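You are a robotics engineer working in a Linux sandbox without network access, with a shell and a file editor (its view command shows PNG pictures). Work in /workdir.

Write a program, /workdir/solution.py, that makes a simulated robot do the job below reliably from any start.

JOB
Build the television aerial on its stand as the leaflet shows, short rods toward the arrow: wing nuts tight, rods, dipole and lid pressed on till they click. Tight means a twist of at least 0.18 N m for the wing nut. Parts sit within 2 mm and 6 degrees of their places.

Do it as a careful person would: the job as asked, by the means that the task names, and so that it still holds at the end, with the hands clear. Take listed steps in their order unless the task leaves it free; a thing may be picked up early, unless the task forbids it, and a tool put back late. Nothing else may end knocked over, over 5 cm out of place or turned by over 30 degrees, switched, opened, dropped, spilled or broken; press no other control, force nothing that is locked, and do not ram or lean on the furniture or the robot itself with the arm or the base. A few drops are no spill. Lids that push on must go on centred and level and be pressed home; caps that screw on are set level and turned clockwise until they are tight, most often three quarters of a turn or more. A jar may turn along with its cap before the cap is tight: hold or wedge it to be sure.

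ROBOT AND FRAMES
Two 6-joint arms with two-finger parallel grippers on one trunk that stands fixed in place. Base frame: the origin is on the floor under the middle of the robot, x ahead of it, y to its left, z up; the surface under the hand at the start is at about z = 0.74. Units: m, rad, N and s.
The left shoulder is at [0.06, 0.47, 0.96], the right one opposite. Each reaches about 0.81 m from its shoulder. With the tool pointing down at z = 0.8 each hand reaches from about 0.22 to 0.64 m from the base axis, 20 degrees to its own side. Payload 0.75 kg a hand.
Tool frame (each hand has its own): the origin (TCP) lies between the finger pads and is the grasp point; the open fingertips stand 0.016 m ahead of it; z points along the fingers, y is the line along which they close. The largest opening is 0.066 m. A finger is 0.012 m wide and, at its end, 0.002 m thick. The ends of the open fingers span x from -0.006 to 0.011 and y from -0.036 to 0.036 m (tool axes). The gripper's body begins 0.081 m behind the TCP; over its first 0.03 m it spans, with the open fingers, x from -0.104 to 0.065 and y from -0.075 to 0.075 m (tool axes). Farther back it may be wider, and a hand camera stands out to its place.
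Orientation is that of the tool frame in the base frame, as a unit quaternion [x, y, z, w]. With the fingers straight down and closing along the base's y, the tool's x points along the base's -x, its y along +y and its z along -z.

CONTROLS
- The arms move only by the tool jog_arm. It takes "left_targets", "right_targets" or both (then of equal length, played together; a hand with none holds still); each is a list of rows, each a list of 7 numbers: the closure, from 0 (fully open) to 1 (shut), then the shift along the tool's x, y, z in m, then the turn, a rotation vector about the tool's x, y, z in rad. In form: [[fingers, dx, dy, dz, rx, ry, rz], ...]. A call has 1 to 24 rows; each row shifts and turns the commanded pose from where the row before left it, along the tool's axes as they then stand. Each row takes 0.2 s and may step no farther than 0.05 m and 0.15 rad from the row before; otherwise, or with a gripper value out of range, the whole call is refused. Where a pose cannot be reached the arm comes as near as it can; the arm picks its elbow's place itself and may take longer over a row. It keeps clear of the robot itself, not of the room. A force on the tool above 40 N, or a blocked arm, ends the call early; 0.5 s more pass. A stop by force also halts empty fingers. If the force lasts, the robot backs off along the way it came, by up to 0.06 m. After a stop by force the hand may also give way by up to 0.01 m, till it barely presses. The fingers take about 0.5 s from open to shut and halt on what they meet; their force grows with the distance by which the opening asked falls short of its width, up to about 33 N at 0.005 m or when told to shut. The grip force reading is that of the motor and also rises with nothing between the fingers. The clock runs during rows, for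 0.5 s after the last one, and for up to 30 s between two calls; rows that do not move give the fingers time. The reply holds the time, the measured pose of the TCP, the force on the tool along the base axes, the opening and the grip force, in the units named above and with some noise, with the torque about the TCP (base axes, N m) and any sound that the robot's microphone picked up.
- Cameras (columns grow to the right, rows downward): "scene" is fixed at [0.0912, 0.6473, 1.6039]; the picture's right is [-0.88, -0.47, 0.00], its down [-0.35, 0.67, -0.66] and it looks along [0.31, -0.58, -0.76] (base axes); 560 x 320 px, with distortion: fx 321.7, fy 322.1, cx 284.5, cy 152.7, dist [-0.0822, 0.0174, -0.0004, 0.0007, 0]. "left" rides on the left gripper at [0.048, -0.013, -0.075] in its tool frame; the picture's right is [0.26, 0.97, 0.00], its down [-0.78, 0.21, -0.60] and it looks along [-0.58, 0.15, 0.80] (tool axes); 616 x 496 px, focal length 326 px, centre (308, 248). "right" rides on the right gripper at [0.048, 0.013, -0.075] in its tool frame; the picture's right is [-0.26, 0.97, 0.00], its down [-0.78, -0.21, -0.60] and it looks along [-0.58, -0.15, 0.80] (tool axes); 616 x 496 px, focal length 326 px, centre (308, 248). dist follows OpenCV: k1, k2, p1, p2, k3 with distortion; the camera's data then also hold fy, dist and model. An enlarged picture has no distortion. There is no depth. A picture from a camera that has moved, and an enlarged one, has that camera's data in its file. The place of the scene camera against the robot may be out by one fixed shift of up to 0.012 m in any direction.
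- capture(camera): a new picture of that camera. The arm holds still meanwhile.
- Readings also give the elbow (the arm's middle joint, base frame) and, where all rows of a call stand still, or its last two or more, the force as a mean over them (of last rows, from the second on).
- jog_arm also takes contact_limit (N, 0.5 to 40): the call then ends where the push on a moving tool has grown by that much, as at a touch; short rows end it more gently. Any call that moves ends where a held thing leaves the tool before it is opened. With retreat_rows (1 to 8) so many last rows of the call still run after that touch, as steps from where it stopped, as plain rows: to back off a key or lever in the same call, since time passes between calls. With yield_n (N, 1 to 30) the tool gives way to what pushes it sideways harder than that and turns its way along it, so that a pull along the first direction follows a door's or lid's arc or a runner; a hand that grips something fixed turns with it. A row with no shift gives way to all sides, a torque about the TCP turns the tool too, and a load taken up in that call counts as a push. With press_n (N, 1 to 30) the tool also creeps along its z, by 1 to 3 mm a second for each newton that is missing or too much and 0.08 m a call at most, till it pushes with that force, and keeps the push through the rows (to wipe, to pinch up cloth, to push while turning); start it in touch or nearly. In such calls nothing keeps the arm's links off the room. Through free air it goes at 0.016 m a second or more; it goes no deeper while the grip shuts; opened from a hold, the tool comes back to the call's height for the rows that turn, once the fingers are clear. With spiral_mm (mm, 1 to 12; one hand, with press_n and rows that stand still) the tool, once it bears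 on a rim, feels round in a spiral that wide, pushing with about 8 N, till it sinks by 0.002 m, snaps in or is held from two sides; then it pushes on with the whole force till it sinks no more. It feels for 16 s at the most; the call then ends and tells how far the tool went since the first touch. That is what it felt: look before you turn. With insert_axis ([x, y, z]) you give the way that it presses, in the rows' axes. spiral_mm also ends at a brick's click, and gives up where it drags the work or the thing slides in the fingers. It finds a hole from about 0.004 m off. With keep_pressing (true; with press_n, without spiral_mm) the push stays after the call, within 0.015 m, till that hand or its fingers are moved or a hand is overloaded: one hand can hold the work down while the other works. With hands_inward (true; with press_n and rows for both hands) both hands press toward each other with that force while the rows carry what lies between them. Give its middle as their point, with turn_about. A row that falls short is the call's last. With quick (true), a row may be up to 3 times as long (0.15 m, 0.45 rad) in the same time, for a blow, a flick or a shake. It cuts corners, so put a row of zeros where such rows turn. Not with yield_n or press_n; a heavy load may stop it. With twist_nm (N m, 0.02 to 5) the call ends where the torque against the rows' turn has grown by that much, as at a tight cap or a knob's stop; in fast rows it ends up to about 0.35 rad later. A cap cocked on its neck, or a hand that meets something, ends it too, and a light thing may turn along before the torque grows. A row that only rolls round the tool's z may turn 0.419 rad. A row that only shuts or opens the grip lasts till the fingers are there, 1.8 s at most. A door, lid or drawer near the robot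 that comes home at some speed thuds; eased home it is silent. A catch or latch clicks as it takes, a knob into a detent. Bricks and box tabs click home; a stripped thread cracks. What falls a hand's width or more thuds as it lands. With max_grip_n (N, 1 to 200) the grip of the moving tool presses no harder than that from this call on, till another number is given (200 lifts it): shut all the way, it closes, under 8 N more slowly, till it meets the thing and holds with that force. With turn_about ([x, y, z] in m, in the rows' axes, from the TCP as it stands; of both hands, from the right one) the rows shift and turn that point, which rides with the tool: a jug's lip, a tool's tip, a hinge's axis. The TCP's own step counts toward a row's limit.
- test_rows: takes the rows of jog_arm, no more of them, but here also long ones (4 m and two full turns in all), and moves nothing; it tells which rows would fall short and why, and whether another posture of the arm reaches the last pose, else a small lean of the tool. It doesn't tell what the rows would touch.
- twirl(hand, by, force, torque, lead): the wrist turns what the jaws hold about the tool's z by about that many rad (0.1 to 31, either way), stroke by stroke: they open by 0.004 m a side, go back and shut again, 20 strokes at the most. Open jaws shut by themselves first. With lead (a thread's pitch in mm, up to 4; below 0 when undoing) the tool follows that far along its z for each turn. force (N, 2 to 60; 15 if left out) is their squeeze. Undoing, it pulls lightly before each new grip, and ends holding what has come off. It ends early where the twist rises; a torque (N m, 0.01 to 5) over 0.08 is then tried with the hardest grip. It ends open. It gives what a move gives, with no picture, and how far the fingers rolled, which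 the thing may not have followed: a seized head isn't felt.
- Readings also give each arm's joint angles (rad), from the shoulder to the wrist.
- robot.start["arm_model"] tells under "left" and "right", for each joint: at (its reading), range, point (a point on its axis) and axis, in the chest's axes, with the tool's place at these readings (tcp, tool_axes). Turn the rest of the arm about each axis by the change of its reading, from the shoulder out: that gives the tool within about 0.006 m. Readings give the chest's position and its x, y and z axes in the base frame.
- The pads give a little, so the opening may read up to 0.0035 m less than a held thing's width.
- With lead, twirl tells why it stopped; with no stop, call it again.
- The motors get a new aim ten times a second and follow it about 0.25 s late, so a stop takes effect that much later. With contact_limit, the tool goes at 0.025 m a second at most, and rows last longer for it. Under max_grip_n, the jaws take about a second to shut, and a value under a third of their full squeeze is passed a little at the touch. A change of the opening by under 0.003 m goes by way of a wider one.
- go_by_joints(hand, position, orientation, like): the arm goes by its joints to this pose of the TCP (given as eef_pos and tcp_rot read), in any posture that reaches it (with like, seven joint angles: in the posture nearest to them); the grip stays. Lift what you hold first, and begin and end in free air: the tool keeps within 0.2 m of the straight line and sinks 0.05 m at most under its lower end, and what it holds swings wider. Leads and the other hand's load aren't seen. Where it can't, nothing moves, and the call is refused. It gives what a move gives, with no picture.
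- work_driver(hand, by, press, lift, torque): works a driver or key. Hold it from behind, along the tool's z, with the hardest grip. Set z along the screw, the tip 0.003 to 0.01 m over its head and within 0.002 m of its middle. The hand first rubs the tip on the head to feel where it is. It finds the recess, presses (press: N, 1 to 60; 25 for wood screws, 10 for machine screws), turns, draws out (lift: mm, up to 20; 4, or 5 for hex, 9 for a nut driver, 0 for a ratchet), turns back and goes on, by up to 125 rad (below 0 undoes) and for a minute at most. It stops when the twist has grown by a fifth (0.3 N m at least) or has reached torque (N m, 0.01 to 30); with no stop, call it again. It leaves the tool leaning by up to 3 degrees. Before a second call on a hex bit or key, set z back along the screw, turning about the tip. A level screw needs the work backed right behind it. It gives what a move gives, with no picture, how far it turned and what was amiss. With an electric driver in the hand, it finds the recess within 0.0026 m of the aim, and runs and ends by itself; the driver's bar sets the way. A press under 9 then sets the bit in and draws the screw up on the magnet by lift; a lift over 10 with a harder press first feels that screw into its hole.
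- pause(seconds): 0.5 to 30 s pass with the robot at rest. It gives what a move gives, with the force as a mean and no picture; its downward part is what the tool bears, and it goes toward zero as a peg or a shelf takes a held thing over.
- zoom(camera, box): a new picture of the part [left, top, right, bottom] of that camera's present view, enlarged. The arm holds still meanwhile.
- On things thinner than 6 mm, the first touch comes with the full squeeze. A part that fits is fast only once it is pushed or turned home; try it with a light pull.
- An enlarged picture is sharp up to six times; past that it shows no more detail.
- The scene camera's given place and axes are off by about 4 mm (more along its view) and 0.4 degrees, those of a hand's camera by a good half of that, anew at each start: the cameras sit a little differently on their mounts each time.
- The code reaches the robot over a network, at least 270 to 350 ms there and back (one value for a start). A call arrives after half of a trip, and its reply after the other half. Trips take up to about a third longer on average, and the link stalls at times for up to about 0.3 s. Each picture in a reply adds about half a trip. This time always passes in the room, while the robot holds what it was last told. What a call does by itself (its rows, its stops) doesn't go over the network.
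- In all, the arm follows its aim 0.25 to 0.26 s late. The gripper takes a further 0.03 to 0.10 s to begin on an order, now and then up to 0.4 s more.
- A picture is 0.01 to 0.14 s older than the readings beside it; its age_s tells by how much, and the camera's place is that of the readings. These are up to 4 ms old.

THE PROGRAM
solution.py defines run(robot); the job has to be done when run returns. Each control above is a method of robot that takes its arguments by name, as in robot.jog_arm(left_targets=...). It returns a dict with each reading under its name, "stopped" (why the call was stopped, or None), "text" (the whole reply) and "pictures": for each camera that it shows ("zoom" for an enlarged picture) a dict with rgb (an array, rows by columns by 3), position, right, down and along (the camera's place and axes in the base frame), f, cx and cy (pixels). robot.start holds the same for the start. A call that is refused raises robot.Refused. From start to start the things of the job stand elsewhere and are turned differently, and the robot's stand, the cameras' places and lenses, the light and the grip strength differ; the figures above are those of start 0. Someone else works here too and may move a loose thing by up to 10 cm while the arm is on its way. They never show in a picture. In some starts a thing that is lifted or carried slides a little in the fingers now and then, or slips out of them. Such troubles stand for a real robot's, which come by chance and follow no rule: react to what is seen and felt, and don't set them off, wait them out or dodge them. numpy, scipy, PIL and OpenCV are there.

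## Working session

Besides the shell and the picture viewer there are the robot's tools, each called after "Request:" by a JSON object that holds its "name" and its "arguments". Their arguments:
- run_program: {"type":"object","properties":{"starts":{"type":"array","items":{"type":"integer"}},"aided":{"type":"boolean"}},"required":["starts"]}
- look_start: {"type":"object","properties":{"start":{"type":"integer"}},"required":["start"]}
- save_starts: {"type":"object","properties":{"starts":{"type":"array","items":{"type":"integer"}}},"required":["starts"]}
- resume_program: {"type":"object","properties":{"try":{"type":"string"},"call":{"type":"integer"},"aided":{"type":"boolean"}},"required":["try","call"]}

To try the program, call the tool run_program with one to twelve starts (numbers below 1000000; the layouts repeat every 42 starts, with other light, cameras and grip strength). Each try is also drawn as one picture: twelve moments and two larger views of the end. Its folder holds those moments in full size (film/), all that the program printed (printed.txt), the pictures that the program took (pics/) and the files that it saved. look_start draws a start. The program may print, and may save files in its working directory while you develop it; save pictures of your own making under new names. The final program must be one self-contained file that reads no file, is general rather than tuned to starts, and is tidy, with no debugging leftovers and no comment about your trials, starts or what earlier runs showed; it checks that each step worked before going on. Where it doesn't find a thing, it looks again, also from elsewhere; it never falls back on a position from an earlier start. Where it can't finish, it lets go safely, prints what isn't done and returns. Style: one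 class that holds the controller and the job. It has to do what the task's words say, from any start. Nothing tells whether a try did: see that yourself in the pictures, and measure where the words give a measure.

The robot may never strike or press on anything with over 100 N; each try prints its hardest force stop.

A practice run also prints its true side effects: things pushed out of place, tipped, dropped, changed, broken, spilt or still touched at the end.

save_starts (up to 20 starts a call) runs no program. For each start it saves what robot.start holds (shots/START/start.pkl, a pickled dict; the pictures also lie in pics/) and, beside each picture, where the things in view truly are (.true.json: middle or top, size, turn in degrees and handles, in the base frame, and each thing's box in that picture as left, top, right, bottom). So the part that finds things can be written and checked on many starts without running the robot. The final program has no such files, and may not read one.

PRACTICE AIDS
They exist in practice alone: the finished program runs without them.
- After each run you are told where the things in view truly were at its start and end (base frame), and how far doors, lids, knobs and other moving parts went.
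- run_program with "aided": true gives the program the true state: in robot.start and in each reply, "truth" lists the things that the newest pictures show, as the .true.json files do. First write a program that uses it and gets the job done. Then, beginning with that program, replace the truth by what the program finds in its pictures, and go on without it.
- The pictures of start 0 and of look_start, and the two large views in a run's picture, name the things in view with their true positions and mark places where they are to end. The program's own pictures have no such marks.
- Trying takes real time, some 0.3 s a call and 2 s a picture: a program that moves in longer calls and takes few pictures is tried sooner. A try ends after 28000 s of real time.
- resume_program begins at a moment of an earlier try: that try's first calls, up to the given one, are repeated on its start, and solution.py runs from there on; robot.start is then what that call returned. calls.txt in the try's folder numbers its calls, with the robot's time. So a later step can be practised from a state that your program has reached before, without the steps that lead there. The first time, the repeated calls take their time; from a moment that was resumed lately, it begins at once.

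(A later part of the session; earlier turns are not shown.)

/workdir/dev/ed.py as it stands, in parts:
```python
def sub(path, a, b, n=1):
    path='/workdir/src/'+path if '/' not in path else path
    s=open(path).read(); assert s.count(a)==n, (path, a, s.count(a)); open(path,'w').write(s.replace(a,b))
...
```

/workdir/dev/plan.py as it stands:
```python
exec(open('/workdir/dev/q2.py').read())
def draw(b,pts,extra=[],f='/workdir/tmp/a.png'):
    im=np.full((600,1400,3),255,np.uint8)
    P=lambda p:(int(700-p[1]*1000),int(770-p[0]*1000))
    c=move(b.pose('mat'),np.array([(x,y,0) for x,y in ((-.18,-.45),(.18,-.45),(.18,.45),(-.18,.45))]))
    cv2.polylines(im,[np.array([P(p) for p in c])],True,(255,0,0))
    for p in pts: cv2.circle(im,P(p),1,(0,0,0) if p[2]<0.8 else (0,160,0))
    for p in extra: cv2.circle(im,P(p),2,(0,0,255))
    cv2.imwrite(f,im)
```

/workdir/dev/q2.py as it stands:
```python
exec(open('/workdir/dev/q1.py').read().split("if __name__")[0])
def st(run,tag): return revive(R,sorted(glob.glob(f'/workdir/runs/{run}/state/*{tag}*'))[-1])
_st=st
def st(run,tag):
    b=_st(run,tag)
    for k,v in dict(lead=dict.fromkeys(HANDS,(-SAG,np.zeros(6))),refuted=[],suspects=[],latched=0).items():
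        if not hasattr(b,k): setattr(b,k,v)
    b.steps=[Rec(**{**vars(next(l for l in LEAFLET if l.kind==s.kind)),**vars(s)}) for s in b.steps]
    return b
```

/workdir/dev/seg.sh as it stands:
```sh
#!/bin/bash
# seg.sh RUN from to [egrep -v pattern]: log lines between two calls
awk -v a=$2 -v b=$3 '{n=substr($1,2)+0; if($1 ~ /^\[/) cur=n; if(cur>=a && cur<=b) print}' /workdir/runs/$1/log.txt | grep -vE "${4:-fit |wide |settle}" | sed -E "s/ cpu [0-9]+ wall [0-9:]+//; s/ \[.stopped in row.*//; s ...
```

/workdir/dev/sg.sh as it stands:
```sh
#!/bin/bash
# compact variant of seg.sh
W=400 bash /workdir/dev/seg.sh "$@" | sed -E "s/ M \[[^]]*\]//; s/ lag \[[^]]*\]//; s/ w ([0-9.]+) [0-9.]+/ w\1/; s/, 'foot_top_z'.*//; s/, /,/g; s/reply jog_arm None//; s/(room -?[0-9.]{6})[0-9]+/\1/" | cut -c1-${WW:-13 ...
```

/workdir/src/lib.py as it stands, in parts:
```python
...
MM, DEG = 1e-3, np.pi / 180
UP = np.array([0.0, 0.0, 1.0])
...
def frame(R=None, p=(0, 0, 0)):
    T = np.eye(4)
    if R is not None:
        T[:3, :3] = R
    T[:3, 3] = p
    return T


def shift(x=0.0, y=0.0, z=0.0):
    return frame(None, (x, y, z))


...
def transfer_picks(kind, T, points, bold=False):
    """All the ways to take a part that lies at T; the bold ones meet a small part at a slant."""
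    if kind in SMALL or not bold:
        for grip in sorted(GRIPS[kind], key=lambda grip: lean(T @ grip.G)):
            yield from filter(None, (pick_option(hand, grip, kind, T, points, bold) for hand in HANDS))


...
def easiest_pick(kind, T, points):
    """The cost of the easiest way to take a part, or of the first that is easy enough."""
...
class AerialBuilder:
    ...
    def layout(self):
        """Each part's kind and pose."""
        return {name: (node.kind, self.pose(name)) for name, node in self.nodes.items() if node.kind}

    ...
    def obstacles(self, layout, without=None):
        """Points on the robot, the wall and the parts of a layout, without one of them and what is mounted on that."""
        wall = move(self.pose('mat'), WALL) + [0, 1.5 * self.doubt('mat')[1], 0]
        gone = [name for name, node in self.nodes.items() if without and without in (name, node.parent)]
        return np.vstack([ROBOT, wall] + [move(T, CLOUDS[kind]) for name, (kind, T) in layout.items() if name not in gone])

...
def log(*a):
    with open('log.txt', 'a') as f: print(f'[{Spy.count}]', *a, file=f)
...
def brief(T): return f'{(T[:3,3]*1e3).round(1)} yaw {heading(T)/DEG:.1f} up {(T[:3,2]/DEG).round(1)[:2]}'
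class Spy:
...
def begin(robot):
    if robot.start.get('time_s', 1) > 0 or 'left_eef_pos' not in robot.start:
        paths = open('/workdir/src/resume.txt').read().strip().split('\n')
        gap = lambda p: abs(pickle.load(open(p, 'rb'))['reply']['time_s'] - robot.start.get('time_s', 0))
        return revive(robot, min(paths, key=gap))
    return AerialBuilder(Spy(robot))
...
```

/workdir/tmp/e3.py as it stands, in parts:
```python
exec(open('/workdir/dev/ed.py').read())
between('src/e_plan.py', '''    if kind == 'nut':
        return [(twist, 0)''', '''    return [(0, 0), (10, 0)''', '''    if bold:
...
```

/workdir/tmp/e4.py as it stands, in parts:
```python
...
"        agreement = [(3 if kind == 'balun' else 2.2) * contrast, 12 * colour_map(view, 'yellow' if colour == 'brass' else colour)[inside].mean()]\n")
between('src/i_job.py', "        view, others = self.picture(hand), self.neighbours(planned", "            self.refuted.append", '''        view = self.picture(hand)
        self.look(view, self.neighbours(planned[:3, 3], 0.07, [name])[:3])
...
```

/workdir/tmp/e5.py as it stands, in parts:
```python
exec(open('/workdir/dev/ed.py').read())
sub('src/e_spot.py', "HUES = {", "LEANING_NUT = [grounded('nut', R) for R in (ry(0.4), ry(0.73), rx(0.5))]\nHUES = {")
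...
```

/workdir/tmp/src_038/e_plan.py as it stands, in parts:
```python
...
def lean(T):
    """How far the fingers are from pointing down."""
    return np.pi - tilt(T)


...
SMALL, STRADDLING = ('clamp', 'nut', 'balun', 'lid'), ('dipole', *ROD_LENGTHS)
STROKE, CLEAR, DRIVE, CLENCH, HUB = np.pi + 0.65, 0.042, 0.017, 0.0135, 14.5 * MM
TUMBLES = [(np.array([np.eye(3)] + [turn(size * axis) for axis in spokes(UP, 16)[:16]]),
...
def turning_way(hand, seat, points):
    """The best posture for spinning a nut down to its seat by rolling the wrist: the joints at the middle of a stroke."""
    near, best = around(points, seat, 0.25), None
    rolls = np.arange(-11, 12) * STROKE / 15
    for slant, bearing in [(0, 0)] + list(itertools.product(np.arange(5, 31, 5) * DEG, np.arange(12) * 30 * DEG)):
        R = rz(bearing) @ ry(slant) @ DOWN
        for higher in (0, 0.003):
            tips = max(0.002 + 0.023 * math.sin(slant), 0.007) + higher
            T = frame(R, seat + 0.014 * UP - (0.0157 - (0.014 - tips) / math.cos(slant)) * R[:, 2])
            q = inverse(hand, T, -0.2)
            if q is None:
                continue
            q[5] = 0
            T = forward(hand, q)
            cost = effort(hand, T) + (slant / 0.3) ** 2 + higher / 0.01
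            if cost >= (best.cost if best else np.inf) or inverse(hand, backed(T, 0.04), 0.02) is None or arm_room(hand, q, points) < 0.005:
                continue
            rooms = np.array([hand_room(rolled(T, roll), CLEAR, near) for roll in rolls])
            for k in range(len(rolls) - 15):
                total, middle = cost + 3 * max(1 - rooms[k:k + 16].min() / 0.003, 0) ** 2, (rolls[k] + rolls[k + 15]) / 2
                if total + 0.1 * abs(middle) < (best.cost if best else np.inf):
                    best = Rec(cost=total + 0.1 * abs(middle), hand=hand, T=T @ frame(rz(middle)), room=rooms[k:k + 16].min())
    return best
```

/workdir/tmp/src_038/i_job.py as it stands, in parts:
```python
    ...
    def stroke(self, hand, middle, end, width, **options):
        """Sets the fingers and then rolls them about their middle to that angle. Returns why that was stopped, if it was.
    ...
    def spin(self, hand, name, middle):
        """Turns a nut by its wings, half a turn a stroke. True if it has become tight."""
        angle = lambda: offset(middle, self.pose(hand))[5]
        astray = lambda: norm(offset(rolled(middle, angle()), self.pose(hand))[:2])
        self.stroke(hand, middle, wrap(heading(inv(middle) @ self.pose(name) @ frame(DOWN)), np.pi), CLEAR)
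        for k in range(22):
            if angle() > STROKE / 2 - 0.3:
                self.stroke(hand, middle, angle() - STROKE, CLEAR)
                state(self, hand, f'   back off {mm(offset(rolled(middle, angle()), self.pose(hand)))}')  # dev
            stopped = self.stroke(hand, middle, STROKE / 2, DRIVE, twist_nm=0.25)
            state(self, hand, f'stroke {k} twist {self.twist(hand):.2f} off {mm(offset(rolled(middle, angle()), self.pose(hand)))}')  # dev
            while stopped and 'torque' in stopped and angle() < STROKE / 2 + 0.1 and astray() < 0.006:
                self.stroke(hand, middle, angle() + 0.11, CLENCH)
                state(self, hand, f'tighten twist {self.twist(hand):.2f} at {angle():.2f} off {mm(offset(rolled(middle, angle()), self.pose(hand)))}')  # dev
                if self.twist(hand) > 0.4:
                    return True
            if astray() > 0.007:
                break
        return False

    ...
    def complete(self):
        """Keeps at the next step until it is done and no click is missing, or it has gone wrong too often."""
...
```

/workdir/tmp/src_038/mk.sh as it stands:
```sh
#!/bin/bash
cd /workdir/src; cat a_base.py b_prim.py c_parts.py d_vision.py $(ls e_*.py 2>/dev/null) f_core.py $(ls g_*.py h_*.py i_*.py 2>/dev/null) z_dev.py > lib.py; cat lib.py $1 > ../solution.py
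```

```bash
cd /workdir && cat > /tmp/e1.py <<'E'
exec(open('/workdir/dev/ed.py').read())
sub('src/e_plan.py','T = frame(R, seat + 0.014 * UP - (0.0157 - (0.014 - tips) / math.cos(slant)) * R[:, 2])','T = frame(R, seat + WINGS * UP - (0.0157 - (WINGS - tips) / math.cos(slant)) * R[:, 2])')
sub('src/e_plan.py','STROKE, CLEAR, DRIVE, CLENCH, HUB = np.pi + 0.65, 0.042, 0.017, 0.0135, 14.5 * MM','STROKE, CLEAR, DRIVE, CLENCH, HUB, WINGS = np.pi + 0.65, 0.042, 0.0185, 0.0135, 14.5 * MM, 0.018')
sub('src/i_job.py','''        """Turns a nut by its wings, half a turn a stroke. True if it has become tight."""
''','''        """Turns a nut by its wings, half a turn a stroke. True if it has become tight.

        The more the fingers lean, the wider they have to be so that neither gets in between the wings."""
''')
sub('src/i_job.py','stopped = self.stroke(hand, middle, STROKE / 2, DRIVE, twist_nm=0.25)','stopped = self.stroke(hand, middle, STROKE / 2, DRIVE + 0.01 * math.sin(lean(middle)), twist_nm=0.25)')
E
python3 /tmp/e1.py; cat > src/t16.py <<'E'
def run(robot):
    b = begin(robot); Spy.limit = b.reply['time_s'] + 260
    try:
        print(b.complete(), 't', b.reply['time_s'] - Spy.limit + 260)
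    except BaseException:
        log(traceback.format_exc()); print(traceback.format_exc()[-100:], len(b.mounted))
PATIENCE = 0
E
./src/mk.sh t16.py; ls runs/038_start{10,22,0,1}/state/*set\ nut* ; ls runs/038_start{10,22,0,1}/state/*set\ nut* | sed 's|^|/workdir/|' > src/resume.txt; sed -n 259,263p runs/038_start10/calls.txt | cut -c1-120
```

```text
runs/038_start0/state/0235_set nut 2.pkl
runs/038_start0/state/1012_set nut 2.pkl
runs/038_start0/state/1130_set nut 1.pkl
runs/038_start1/state/0455_set nut 2.pkl
runs/038_start1/state/1570_set nut 3.pkl
runs/038_start10/state/0261_set nut 2.pkl
runs/038_start10/state/0595_set nut 1.pkl
runs/038_start10/state/1012_set nut 3.pkl
runs/038_start22/state/0222_set nut 2.pkl
runs/038_start22/state/0537_set nut 1.pkl
259 516.1 s jog_arm
260 518.1 s jog_arm
261 519.6 s jog_arm
262 525.7 s jog_arm
263 527.9 s jog_arm
```

Request:
{"name": "resume_program", "arguments": {"try": "038_start10", "call": 261, "aided": true}}

```text
start 10: the program ran to its end; ended at 524 s after 3 calls; force stops 0; side effects: none; picture: runs/039_start10/film.png
truly, at the start (base frame, m): aerial stand middle [0.51, 0.015, 0.803], turned -90.0 degrees; aerial boom middle [0.335, 0.013, 0.761], turned -90.0 degrees; boom clamp middle [0.584, 0.083, 0.753], turned -89.0 degrees; reflector bracket middle [0.405, 0.23, 0.793], turned -90.0 degrees; balun board middle [0.566, -0.299, 0.757], turned -155.0 degrees; wing nut middle [0.286, 0.152, 0.752], turned 177.0 degrees; wing nut middle [0.276, 0.06, 0.747], turned -96.0 degrees; wing nut middle [0.613, 0.187, 0.756], turned 95.0 degrees; folded dipole middle [0.405, -0.13, 0.761], turned 0.0 degrees; dipole lid middle [0.474, -0.201, 0.759], turned -176.0 degrees; reflector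 rod middle [0.495, 0.435, 0.758], turned -90.0 degrees; reflector rod middle [0.495, 0.388, 0.758], turned -90.0 degrees; reflector rod middle [0.495, 0.341, 0.758], turned -90.0 degrees; long director rod middle [0.39, -0.311, 0.758], turned -90.0 degrees; long director rod middle [0.474, -0.393, 0.758], turned -91.0 degrees; medium director rod middle [0.39, -0.358, 0.758], turned -90.0 degrees
truly, at the end (base frame, m): aerial stand middle [0.509, 0.015, 0.803], turned -90.0 degrees; aerial boom middle [0.568, 0.004, 0.755], turned -93.0 degrees; boom clamp middle [0.508, 0.026, 0.838], turned -90.0 degrees; reflector bracket middle [0.405, 0.23, 0.793], turned -90.0 degrees; balun board middle [0.567, -0.301, 0.757], turned -157.0 degrees; wing nut middle [0.616, -0.027, 0.756], turned 42.0 degrees; wing nut middle [0.613, 0.187, 0.756], turned 95.0 degrees; folded dipole middle [0.405, -0.13, 0.761], turned 0.0 degrees; dipole lid middle [0.474, -0.201, 0.759], turned -176.0 degrees; reflector rod middle [0.495, 0.435, 0.758], turned -90.0 degrees; reflector rod middle [0.495, 0.388, 0.758], turned -90.0 degrees; reflector rod middle [0.495, 0.341, 0.758], turned -90.0 degrees; long director rod middle [0.39, -0.311, 0.758], turned -90.0 degrees; long director rod middle [0.474, -0.393, 0.758], turned -91.0 degrees; medium director rod middle [0.39, -0.358, 0.758], turned -90.0 degrees; medium director rod middle [0.618, -0.143, 0.758], turned 170.0 degrees
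False t 3.6000000000000227
```

```bash
cd /workdir; ls -d runs/039*; python3 dev/scr.py 039; grep -E "stroke|NUT|tighten" runs/039*/log.txt | sed -E 's/ M \[[^]]*\]//; s/lag \[[^]]*\]//; s/ +/ /g' | cut -c1-110 | head -40
```

```text
runs/039_start10
039 10 261 nut 2 l c 3.4 room 3.6 lean 25 str 0 app 0 off 0.0 z 0.0 None s not where it was
```

```bash
cd /workdir; grep -hE "WAY|CLEARING|SET DOWN" runs/038_start8/log.txt | head -8 | cut -c1-140; ls runs/038_start8/state | head -4; cat > /tmp/p2.py <<'E'
exec(open('/workdir/dev/plan.py').read())
b=st('038_start8','survey')
lay=b.layout(); k,T=lay['balun']; print(brief(T), brief(lay['stand'][1]))
pts=b.obstacles(lay,'balun')
for bold in (False,True):
    o=list(transfer_picks('balun',T,pts,bold)); print(bold,len(o),[(x.hand,round(x.cost,1),x.skew) for x in sorted(o,key=lambda x:x.cost)[:5]])
o=list(transfer_picks('balun',T,b.obstacles({n:v for n,v in lay.items() if n!='stand'},'balun'))); print('no stand',[(x.hand,round(x.cost,1),x.skew,round(lean(T@x.G)/DEG)) for x in sorted(o,key=lambda x:x.cost)[:8]])
for dx,dy in ((-.02,0),(-.04,0),(0,.02),(0,.04),(0,-.04),(-.03,.03),(-.03,-.03)):
    l2=dict(lay); l2['stand']=('stand',shift(dx,dy)@lay['stand'][1]); print(dx,dy,round(easiest_pick('balun',T,b.obstacles(l2,'balun')),1))
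E
cd tmp && python3 /tmp/p2.py
```

```text
[30] WAY boom left 1.5 direct (0, 0)
[30] CLEARING clamp left (0, -24)
[34] WAY boom left 1.5 direct (0, 0)
[69] WAY clamp left 10.7 staged (0, 16)
[84] SET DOWN clamp True True [328.7  87.9 747. ] yaw -89.5 up [0. 0.] lean 15
[89] WAY clamp left 1.2 direct (0, 0)
[145] WAY nut 3 left 0.7 direct (0, 0)
[148] WAY nut 3 left 1.0 direct (0, 0)
0030_survey.pkl
0055_hover boom.pkl
0067_set boom.pkl
0069_done boom.pkl
[596.6  28.3 748.9] yaw -114.9 up [-0.7 -1. ] [514.1  67.8 747.2] yaw -89.7 up [0.1 0. ]
False 0 []
True 0 []
no stand [('left', np.float64(1.8), (0, 0), 40), ('left', np.float64(2.0), (0, 0), 40), ('left', np.float64(2.6), (0, 0), 48), ('left', np.float64(3.0), (0, 0), 32), ('left', np.float64(3.8), (0, 0), 32)]
-0.02 0 10.1
-0.04 0 6.1
0 0.02 6.0
0 0.04 5.9
0 -0.04 inf
-0.03 0.03 6.0
-0.03 -0.03 8.1
```

```bash
cd /workdir && WW=150 bash dev/sg.sh 038_start15 617 690 "fit |settle|TRUTH" | head -70
```

```text
[617] CHECKPOINT done balun t 1303.4
[617] WAY lid right 8.1 staged (0,0)
[617] travel left 30 spare 0.0 16 [25. 30.]
[619] travel right 33 spare 0.0 6 [30. -8.]
[622] wide lid ok score 0.69 odd 0.1 share 1.00 away [1.1 0.6 1.3 0.6 -0.6 0.3]
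[622] likeness lid (0.68,1.0)
[622] take lid right change [0.4 0.1 0. 0.2 -0. 0.2] opening 0.058 lean 40 False
[624] wide lid ok score 0.79 odd 0.3 share 1.00 away [0.5 -0.6 -0.3 -1.6 0.8 -0.5]
[626] grasp error [0.1 0.6 0.2 -0.1 0.4 -0.1]
[627] gripped F [3.3,0.6,1.0] w0.043 tool [453.3 -271.7 768.8]
[629] wide lid ok score 0.75 odd 0.1 share 1.00 away [-0.1 -0.2 0.7 -1. 0.1 -0.2]
[629] wide lid ok score 0.75 odd 0.1 share 1.00 away [-0.1 -0.2 0.7 -1. 0.1 -0.2]
[629] travel right 54 spare -1.4 85 [7. 22.]
[629] SETBACK RuntimeError('no free way for the hand') 
[630] relaxed F [-2.7,-1.0,-0.9] w0.043 tool [451.4 -271.6 777.]
[631] travel right 62 spare -1.4 85 [6. 22.]
[631] SETBACK RuntimeError('no free way for the hand') 
[632] relaxed F [1.8,0.8,-1.5] w0.043 tool [450.3 -271.5 800.5]
[633] travel right 61 spare -1.4 85 [-2. 22.]
[633] SETBACK RuntimeError('no free way for the hand') 
[634] relaxed F [8.4,2.9,-4.1] w0.043 tool [449.7 -273. 822.3]
[635] travel right 37 spare -0.5 25 [-8. 22.]
[636] reply jog_arm stopped in row 4 (right hand): the arm was blocked
[636] SETBACK RuntimeError('the hand was stopped on its way') 
[637] relaxed F [-5.0,-3.1,-8.3] w0.043 tool [433. -278. 845.6]
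[638] relaxed F [-2.5,-2.7,-9.0] w0.043 tool [434.5 -277.6 845.2]
[639] travel right 53 spare 0.0 10 [-2. 22.]
[640] reply jog_arm stopped in row 6 (right hand): the arm was blocked
[640] SETBACK RuntimeError('the hand was stopped on its way') 
[641] relaxed F [-6.2,-3.0,-9.2] w0.043 tool [420.6 -278.9 864.1]
[642] relaxed F [-3.2,-2.3,-8.8] w0.043 tool [421. -278.8 864.5]
[643] travel right 33 spare 0.0 7 [12. 22.]
[644] reply jog_arm stopped in row 7 (right hand): the arm was blocked
[644] SETBACK RuntimeError('the hand was stopped on its way') 
[645] relaxed F [-4.2,0.7,-9.3] w0.043 tool [416.5 -279.1 881.9]
[646] relaxed F [-0.4,4.2,-9.7] w0.043 tool [418.1 -280. 883.]
[647] GAVE UP lid
[647] travel right 32 spare 0.0 7 [30. 22.]
[650] wide lid ok score 0.69 odd 1.1 share 1.00 away [-0.1 2.9 -0. 7.6 0.9 -0.3]
[650] wide lid ok score 0.69 odd 1.1 share 1.00 away [-0.1 2.9 -0. 7.6 0.9 -0.3]
[650] SET DOWN lid True False [291.3 -10.6 747.] yaw -149.5 up [0. 0.] lean 49
[650] SETBACK RuntimeError('the lid has turned in the fingers') 
[650] travel right 7 spare 0.0 0 [20. 22.]
[652] wide lid ok score 0.73 odd 0.0 share 1.00 away [-0. 0.4 0. -0.8 0.2 -0.1]
[652] wide lid ok score 0.73 odd 0.0 share 1.00 away [-0. 0.4 0. -0.8 0.2 -0.1]
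[652] SET DOWN lid True False [316.1 14.6 748.9] yaw -179.7 up [-0.1 4.] lean 44
[655] relaxed F [0.3,-2.0,0.6] w0.043 tool [316.8 8.6 768.7]
[657] travel right 36 spare 0.0 1 [30. 30.]
[659] travel left 29 spare 0.0 0 [30. 30.]
[662] travel left 6 spare 0.0 0 [30. 30.]
[664] spot [318. 20.] view 1 1.96 ['lid 1.00 t7']
[664] accepted lid 1.0 [315.1 19.5 747.4] yaw -178.9 up [4.7 1.3] 1 low 745
[664] WAY reflector 1 left 3.0 direct (0,0)
[664] travel left 50 spare 0.0 5 [30. 30.]
[668] wide reflector 1 ok score 0.33 odd 1.0 share 1.00 away [-1.1 2.9 0.4 4.2 5.7 1.4]
[668] likeness reflector 1 (0.3,0.0)
[668] travel left 11 spare 0.0 0 [30. 30.]
[670] travel left 8 spare 0.0 0 [30. 30.]
[672] spot [376. 355.] view 0 1.73 ['reflector 0.37 t4','reflector 0.25 t81']
[672] accepted reflector 1 0.37 [375.3 358.6 744.4] yaw -89.3 up [1.2 -10.1] 1 low 743
[672] WAY reflector 2 left 3.0 direct (0,0)
[672] travel left 16 spare 0.0 0 [30. 30.]
[674] wide reflector 2 ok score 0.59 odd 0.2 share 1.00 away [0.5 0.6 -1. 1.9 -1.8 -0.7]
[674] likeness reflector 2 (0.59,1.0)
[674] rolls [(2,437),(88,308),(177,339),(93,306)]
[674] take reflector 2 left change [0.1 -0. -0.8 1.7 -0.2 -0.6] opening 0.024 lean 15 False
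[676] wide reflector 2 ok score 0.66 odd 0.2 share 1.00 away [-0.3 0.1 0.8 0.3 1.1 -0.]
[678] grasp error [-1.1 0.1 1.7 0.4 -0.3 -0.1]
[679] gripped F [-3.7,0.7,2.8] w0.0087 tool [403.3 387.9 772.7]
[681] wide reflector 2 ok score 0.56 odd 0.4 share 0.99 away [-1.1 1.6 0.9 0. 2.6 0.6]
```

```bash
cd /workdir && WW=140 bash dev/sg.sh 038_start21 704 768 "fit |settle|TRUTH|wide|lower|push|relaxed|doubt|vantages" | head -60; echo ....; WW=140 bash dev/sg.sh 038_start21 842 1000 "fit |settle|TRUTH|wide|lower|push|relaxed|doubt|vantages" | head -70
```

```text
[704] CHECKPOINT done lid t 1403.3
[704] WAY reflector 2 left 2.9 direct (0,0)
[704] travel left 27 spare 0.0 16 [-2. 23.]
[707] likeness reflector 2 (0.49,0.88)
[707] rolls [(0,385),(89,264),(180,301),(90,243)]
[707] take reflector 2 left change [2.5 0.6 -1.7 -5.4 2.5 -2.4] opening 0.024 lean 15 False
[712] grasp error [1.1 -0.3 -0.9 -0.2 0.4 -0.1]
[713] gripped F [3.1,-1.5,7.0] w0.0083 tool [519.9 536.4 776.4]
[715] in hand 15 deeper 1.5
[715] mount reflector 2 left cost 0.8 ['bracket','boom','nut 2']
[715] travel left 24 spare 0.0 8 [11. 14.]
[723] CHECKPOINT hover reflector 2 t 1438.6
[723] in hand 16 deeper 1.1
[735] PECK reflector 2 [0. 0.] [3.2 2.1 -0.6 -0. -0.6 -0.1] False 0.0
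[740] in hand 18 deeper 1.5
[752] PECK reflector 2 [0. 0.] [0.3 4.3 -3. -11.4 -1.9 0.4] False 5.0
[757] in hand 33 deeper 3.6
[757] SETBACK RuntimeError('the reflector 2 has shifted in the fingers') 
[759] travel left 45 spare 0.0 22 [4. 15.]
[762] SET DOWN reflector 2 True False [324.9 142.3 747.] yaw -179.9 up [0. 0.] lean 61
[762] SETBACK RuntimeError('the reflector 2 has turned in the fingers') 
[762] travel left 50 spare 0.0 16 [14. 15.]
[766] SET DOWN reflector 2 True False [374.9 142.4 766.7] yaw 40.8 up [-7.7 10.] lean 67
[766] SETBACK RuntimeError('the reflector 2 has turned in the fingers') 
[766] travel left 17 spare 0.0 1 [16. 15.]
[768] SET DOWN reflector 2 True False [375. 92.4 768.] yaw 8.7 up [11.6 14.9] lean 56
....
[842] CHECKPOINT done reflector 1 t 1650.1
[842] WAY reflector 3 left 0.2 direct (0,0)
[842] travel left 30 spare -0.2 25 [23. 2.]
[845] likeness reflector 3 None
[845] travel left 24 spare -0.2 25 [2. 30.]
[848] travel left 9 spare 0.0 0 [30. 30.]
[850] spot [515. 415.] view 1 1.61 ['reflector 0.21 t2','reflector 0.08 t174']
[850] spot [522. 416.] view 0 1.51 ['reflector 0.21 t9']
[850] spot [276. -20.] view 1 1.16 []
[850] spot [683. 392.] view 0 1.13 []
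[850] spot [682. 358.] view 0 1.07 []
[850] spot [683. 283.] view 1 1.06 []
[850] travel left 19 spare 0.0 0 [30. 30.]
[851] travel right 31 spare 0.0 0 [30. 30.]
[854] travel right 5 spare 0.0 0 [30. 30.]
[856] spot [291. -88.] view 3 1.08 ['reflector -0.08 t9']
[856] spot [269. 27.] view 3 1.03 ['reflector -0.36 t3','reflector -0.45 t88']
[856] spot [286. -3.] view 2 1.01 []
[856] travel right 29 spare 0.0 0 [30. 30.]
[858] travel left 26 spare 0.0 0 [30. 30.]
[861] travel left 10 spare 0.0 0 [30. 30.]
[863] travel left 28 spare 0.0 0 [30. 30.]
[866] travel left 15 spare 0.0 0 [30. 30.]
[868] travel left 21 spare 0.0 0 [30. 30.]
[870] travel left 31 spare 0.0 0 [30. 30.]
[873] travel left 26 spare 0.0 0 [30. 30.]
[875] travel right 27 spare 0.0 0 [30. 30.]
[878] travel right 10 spare 0.0 0 [30. 30.]
[880] travel right 27 spare 0.0 0 [30. 30.]
[883] travel right 15 spare 0.0 0 [30. 30.]
[885] travel right 21 spare 0.0 0 [30. 30.]
[887] travel right 17 spare 0.0 0 [30. 30.]
[889] spot [515. 415.] view 1 1.81 ['reflector 0.28 t2','reflector 0.03 t174']
[889] spot [517. 414.] view 8 1.79 ['reflector 0.27 t2','reflector 0.04 t88']
[889] spot [685. 281.] view 9 1.49 []
[889] spot [687. 285.] view 7 1.48 ['reflector -0.12 t11','reflector -0.25 t163']
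[889] spot [379. -342.] view 13 1.48 []
[889] spot [373. -338.] view 12 1.44 []
[889] spot [251. 776.] view 9 1.31 ['reflector -0.08 t1']
[889] spot [683. 392.] view 0 1.31 []
[889] spot [681. 324.] view 6 1.3 ['reflector -0.32 t3','reflector -0.42 t84']
[889] spot [682. 336.] view 7 1.3 []
[889] travel right 20 spare 0.0 0 [30. 30.]
[890] travel right 15 spare 0.0 0 [30. 30.]
[892] travel right 9 spare 0.0 0 [30. 30.]
[894] spot [371. -339.] view 17 1.53 ['reflector -0.41 t3']
[894] spot [277. -185.] view 17 1.31 ['reflector -0.34 t110']
[894] spot [368. -339.] view 16 1.28 []
[894] travel right 17 spare 0.0 0 [30. 30.]
[895] travel left 20 spare 0.0 0 [30. 30.]
[897] travel left 8 spare 0.0 0 [30. 30.]
[899] spot [261. 837.] view 19 0.77 []
[899] spot [236. 736.] view 19 0.75 []
[899] spot [260. 658.] view 18 0.72 []
[899] travel left 22 spare 0.0 0 [30. 30.]
[901] travel left 6 spare 0.0 0 [30. 30.]
[903] spot [509. 413.] view 21 1.77 ['reflector 0.37 t16','reflector 0.12 t159']
[903] accepted reflector 3 0.37 [505.8 413.7 745.] yaw -94.9 up [21.3 2.4] 3 low 704
[903] WAY reflector 3 left 8.9 staged (0,0)
[903] travel left 29 spare 0.0 6 [30. 27.]
[906] likeness reflector 3 (0.35,0.91)
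[906] rolls [(20,163),(89,85),(159,185),(90,92)]
[906] take reflector 3 left change [1.5 1.2 31.5 -1.1 -177. 0.3] opening 0.024 lean 125 False
[906] WAY reflector 3 left 37.3 staged (0,0)
[906] travel left 34 spare 0.0 8 [27. 4.]
[909] likeness reflector 3 (0.35,1.0)
[909] rolls [(170,250),(90,223),(9,230),(90,216)]
[909] take reflector 3 left change [-6.9 2. 5.6 -11.5 1.4 -0.9] opening 0.024 lean 46 False
[909] WAY reflector 3 left 44.1 staged (0,0)
[909] travel left 38 spare 0.0 9 [6. 18.]
```

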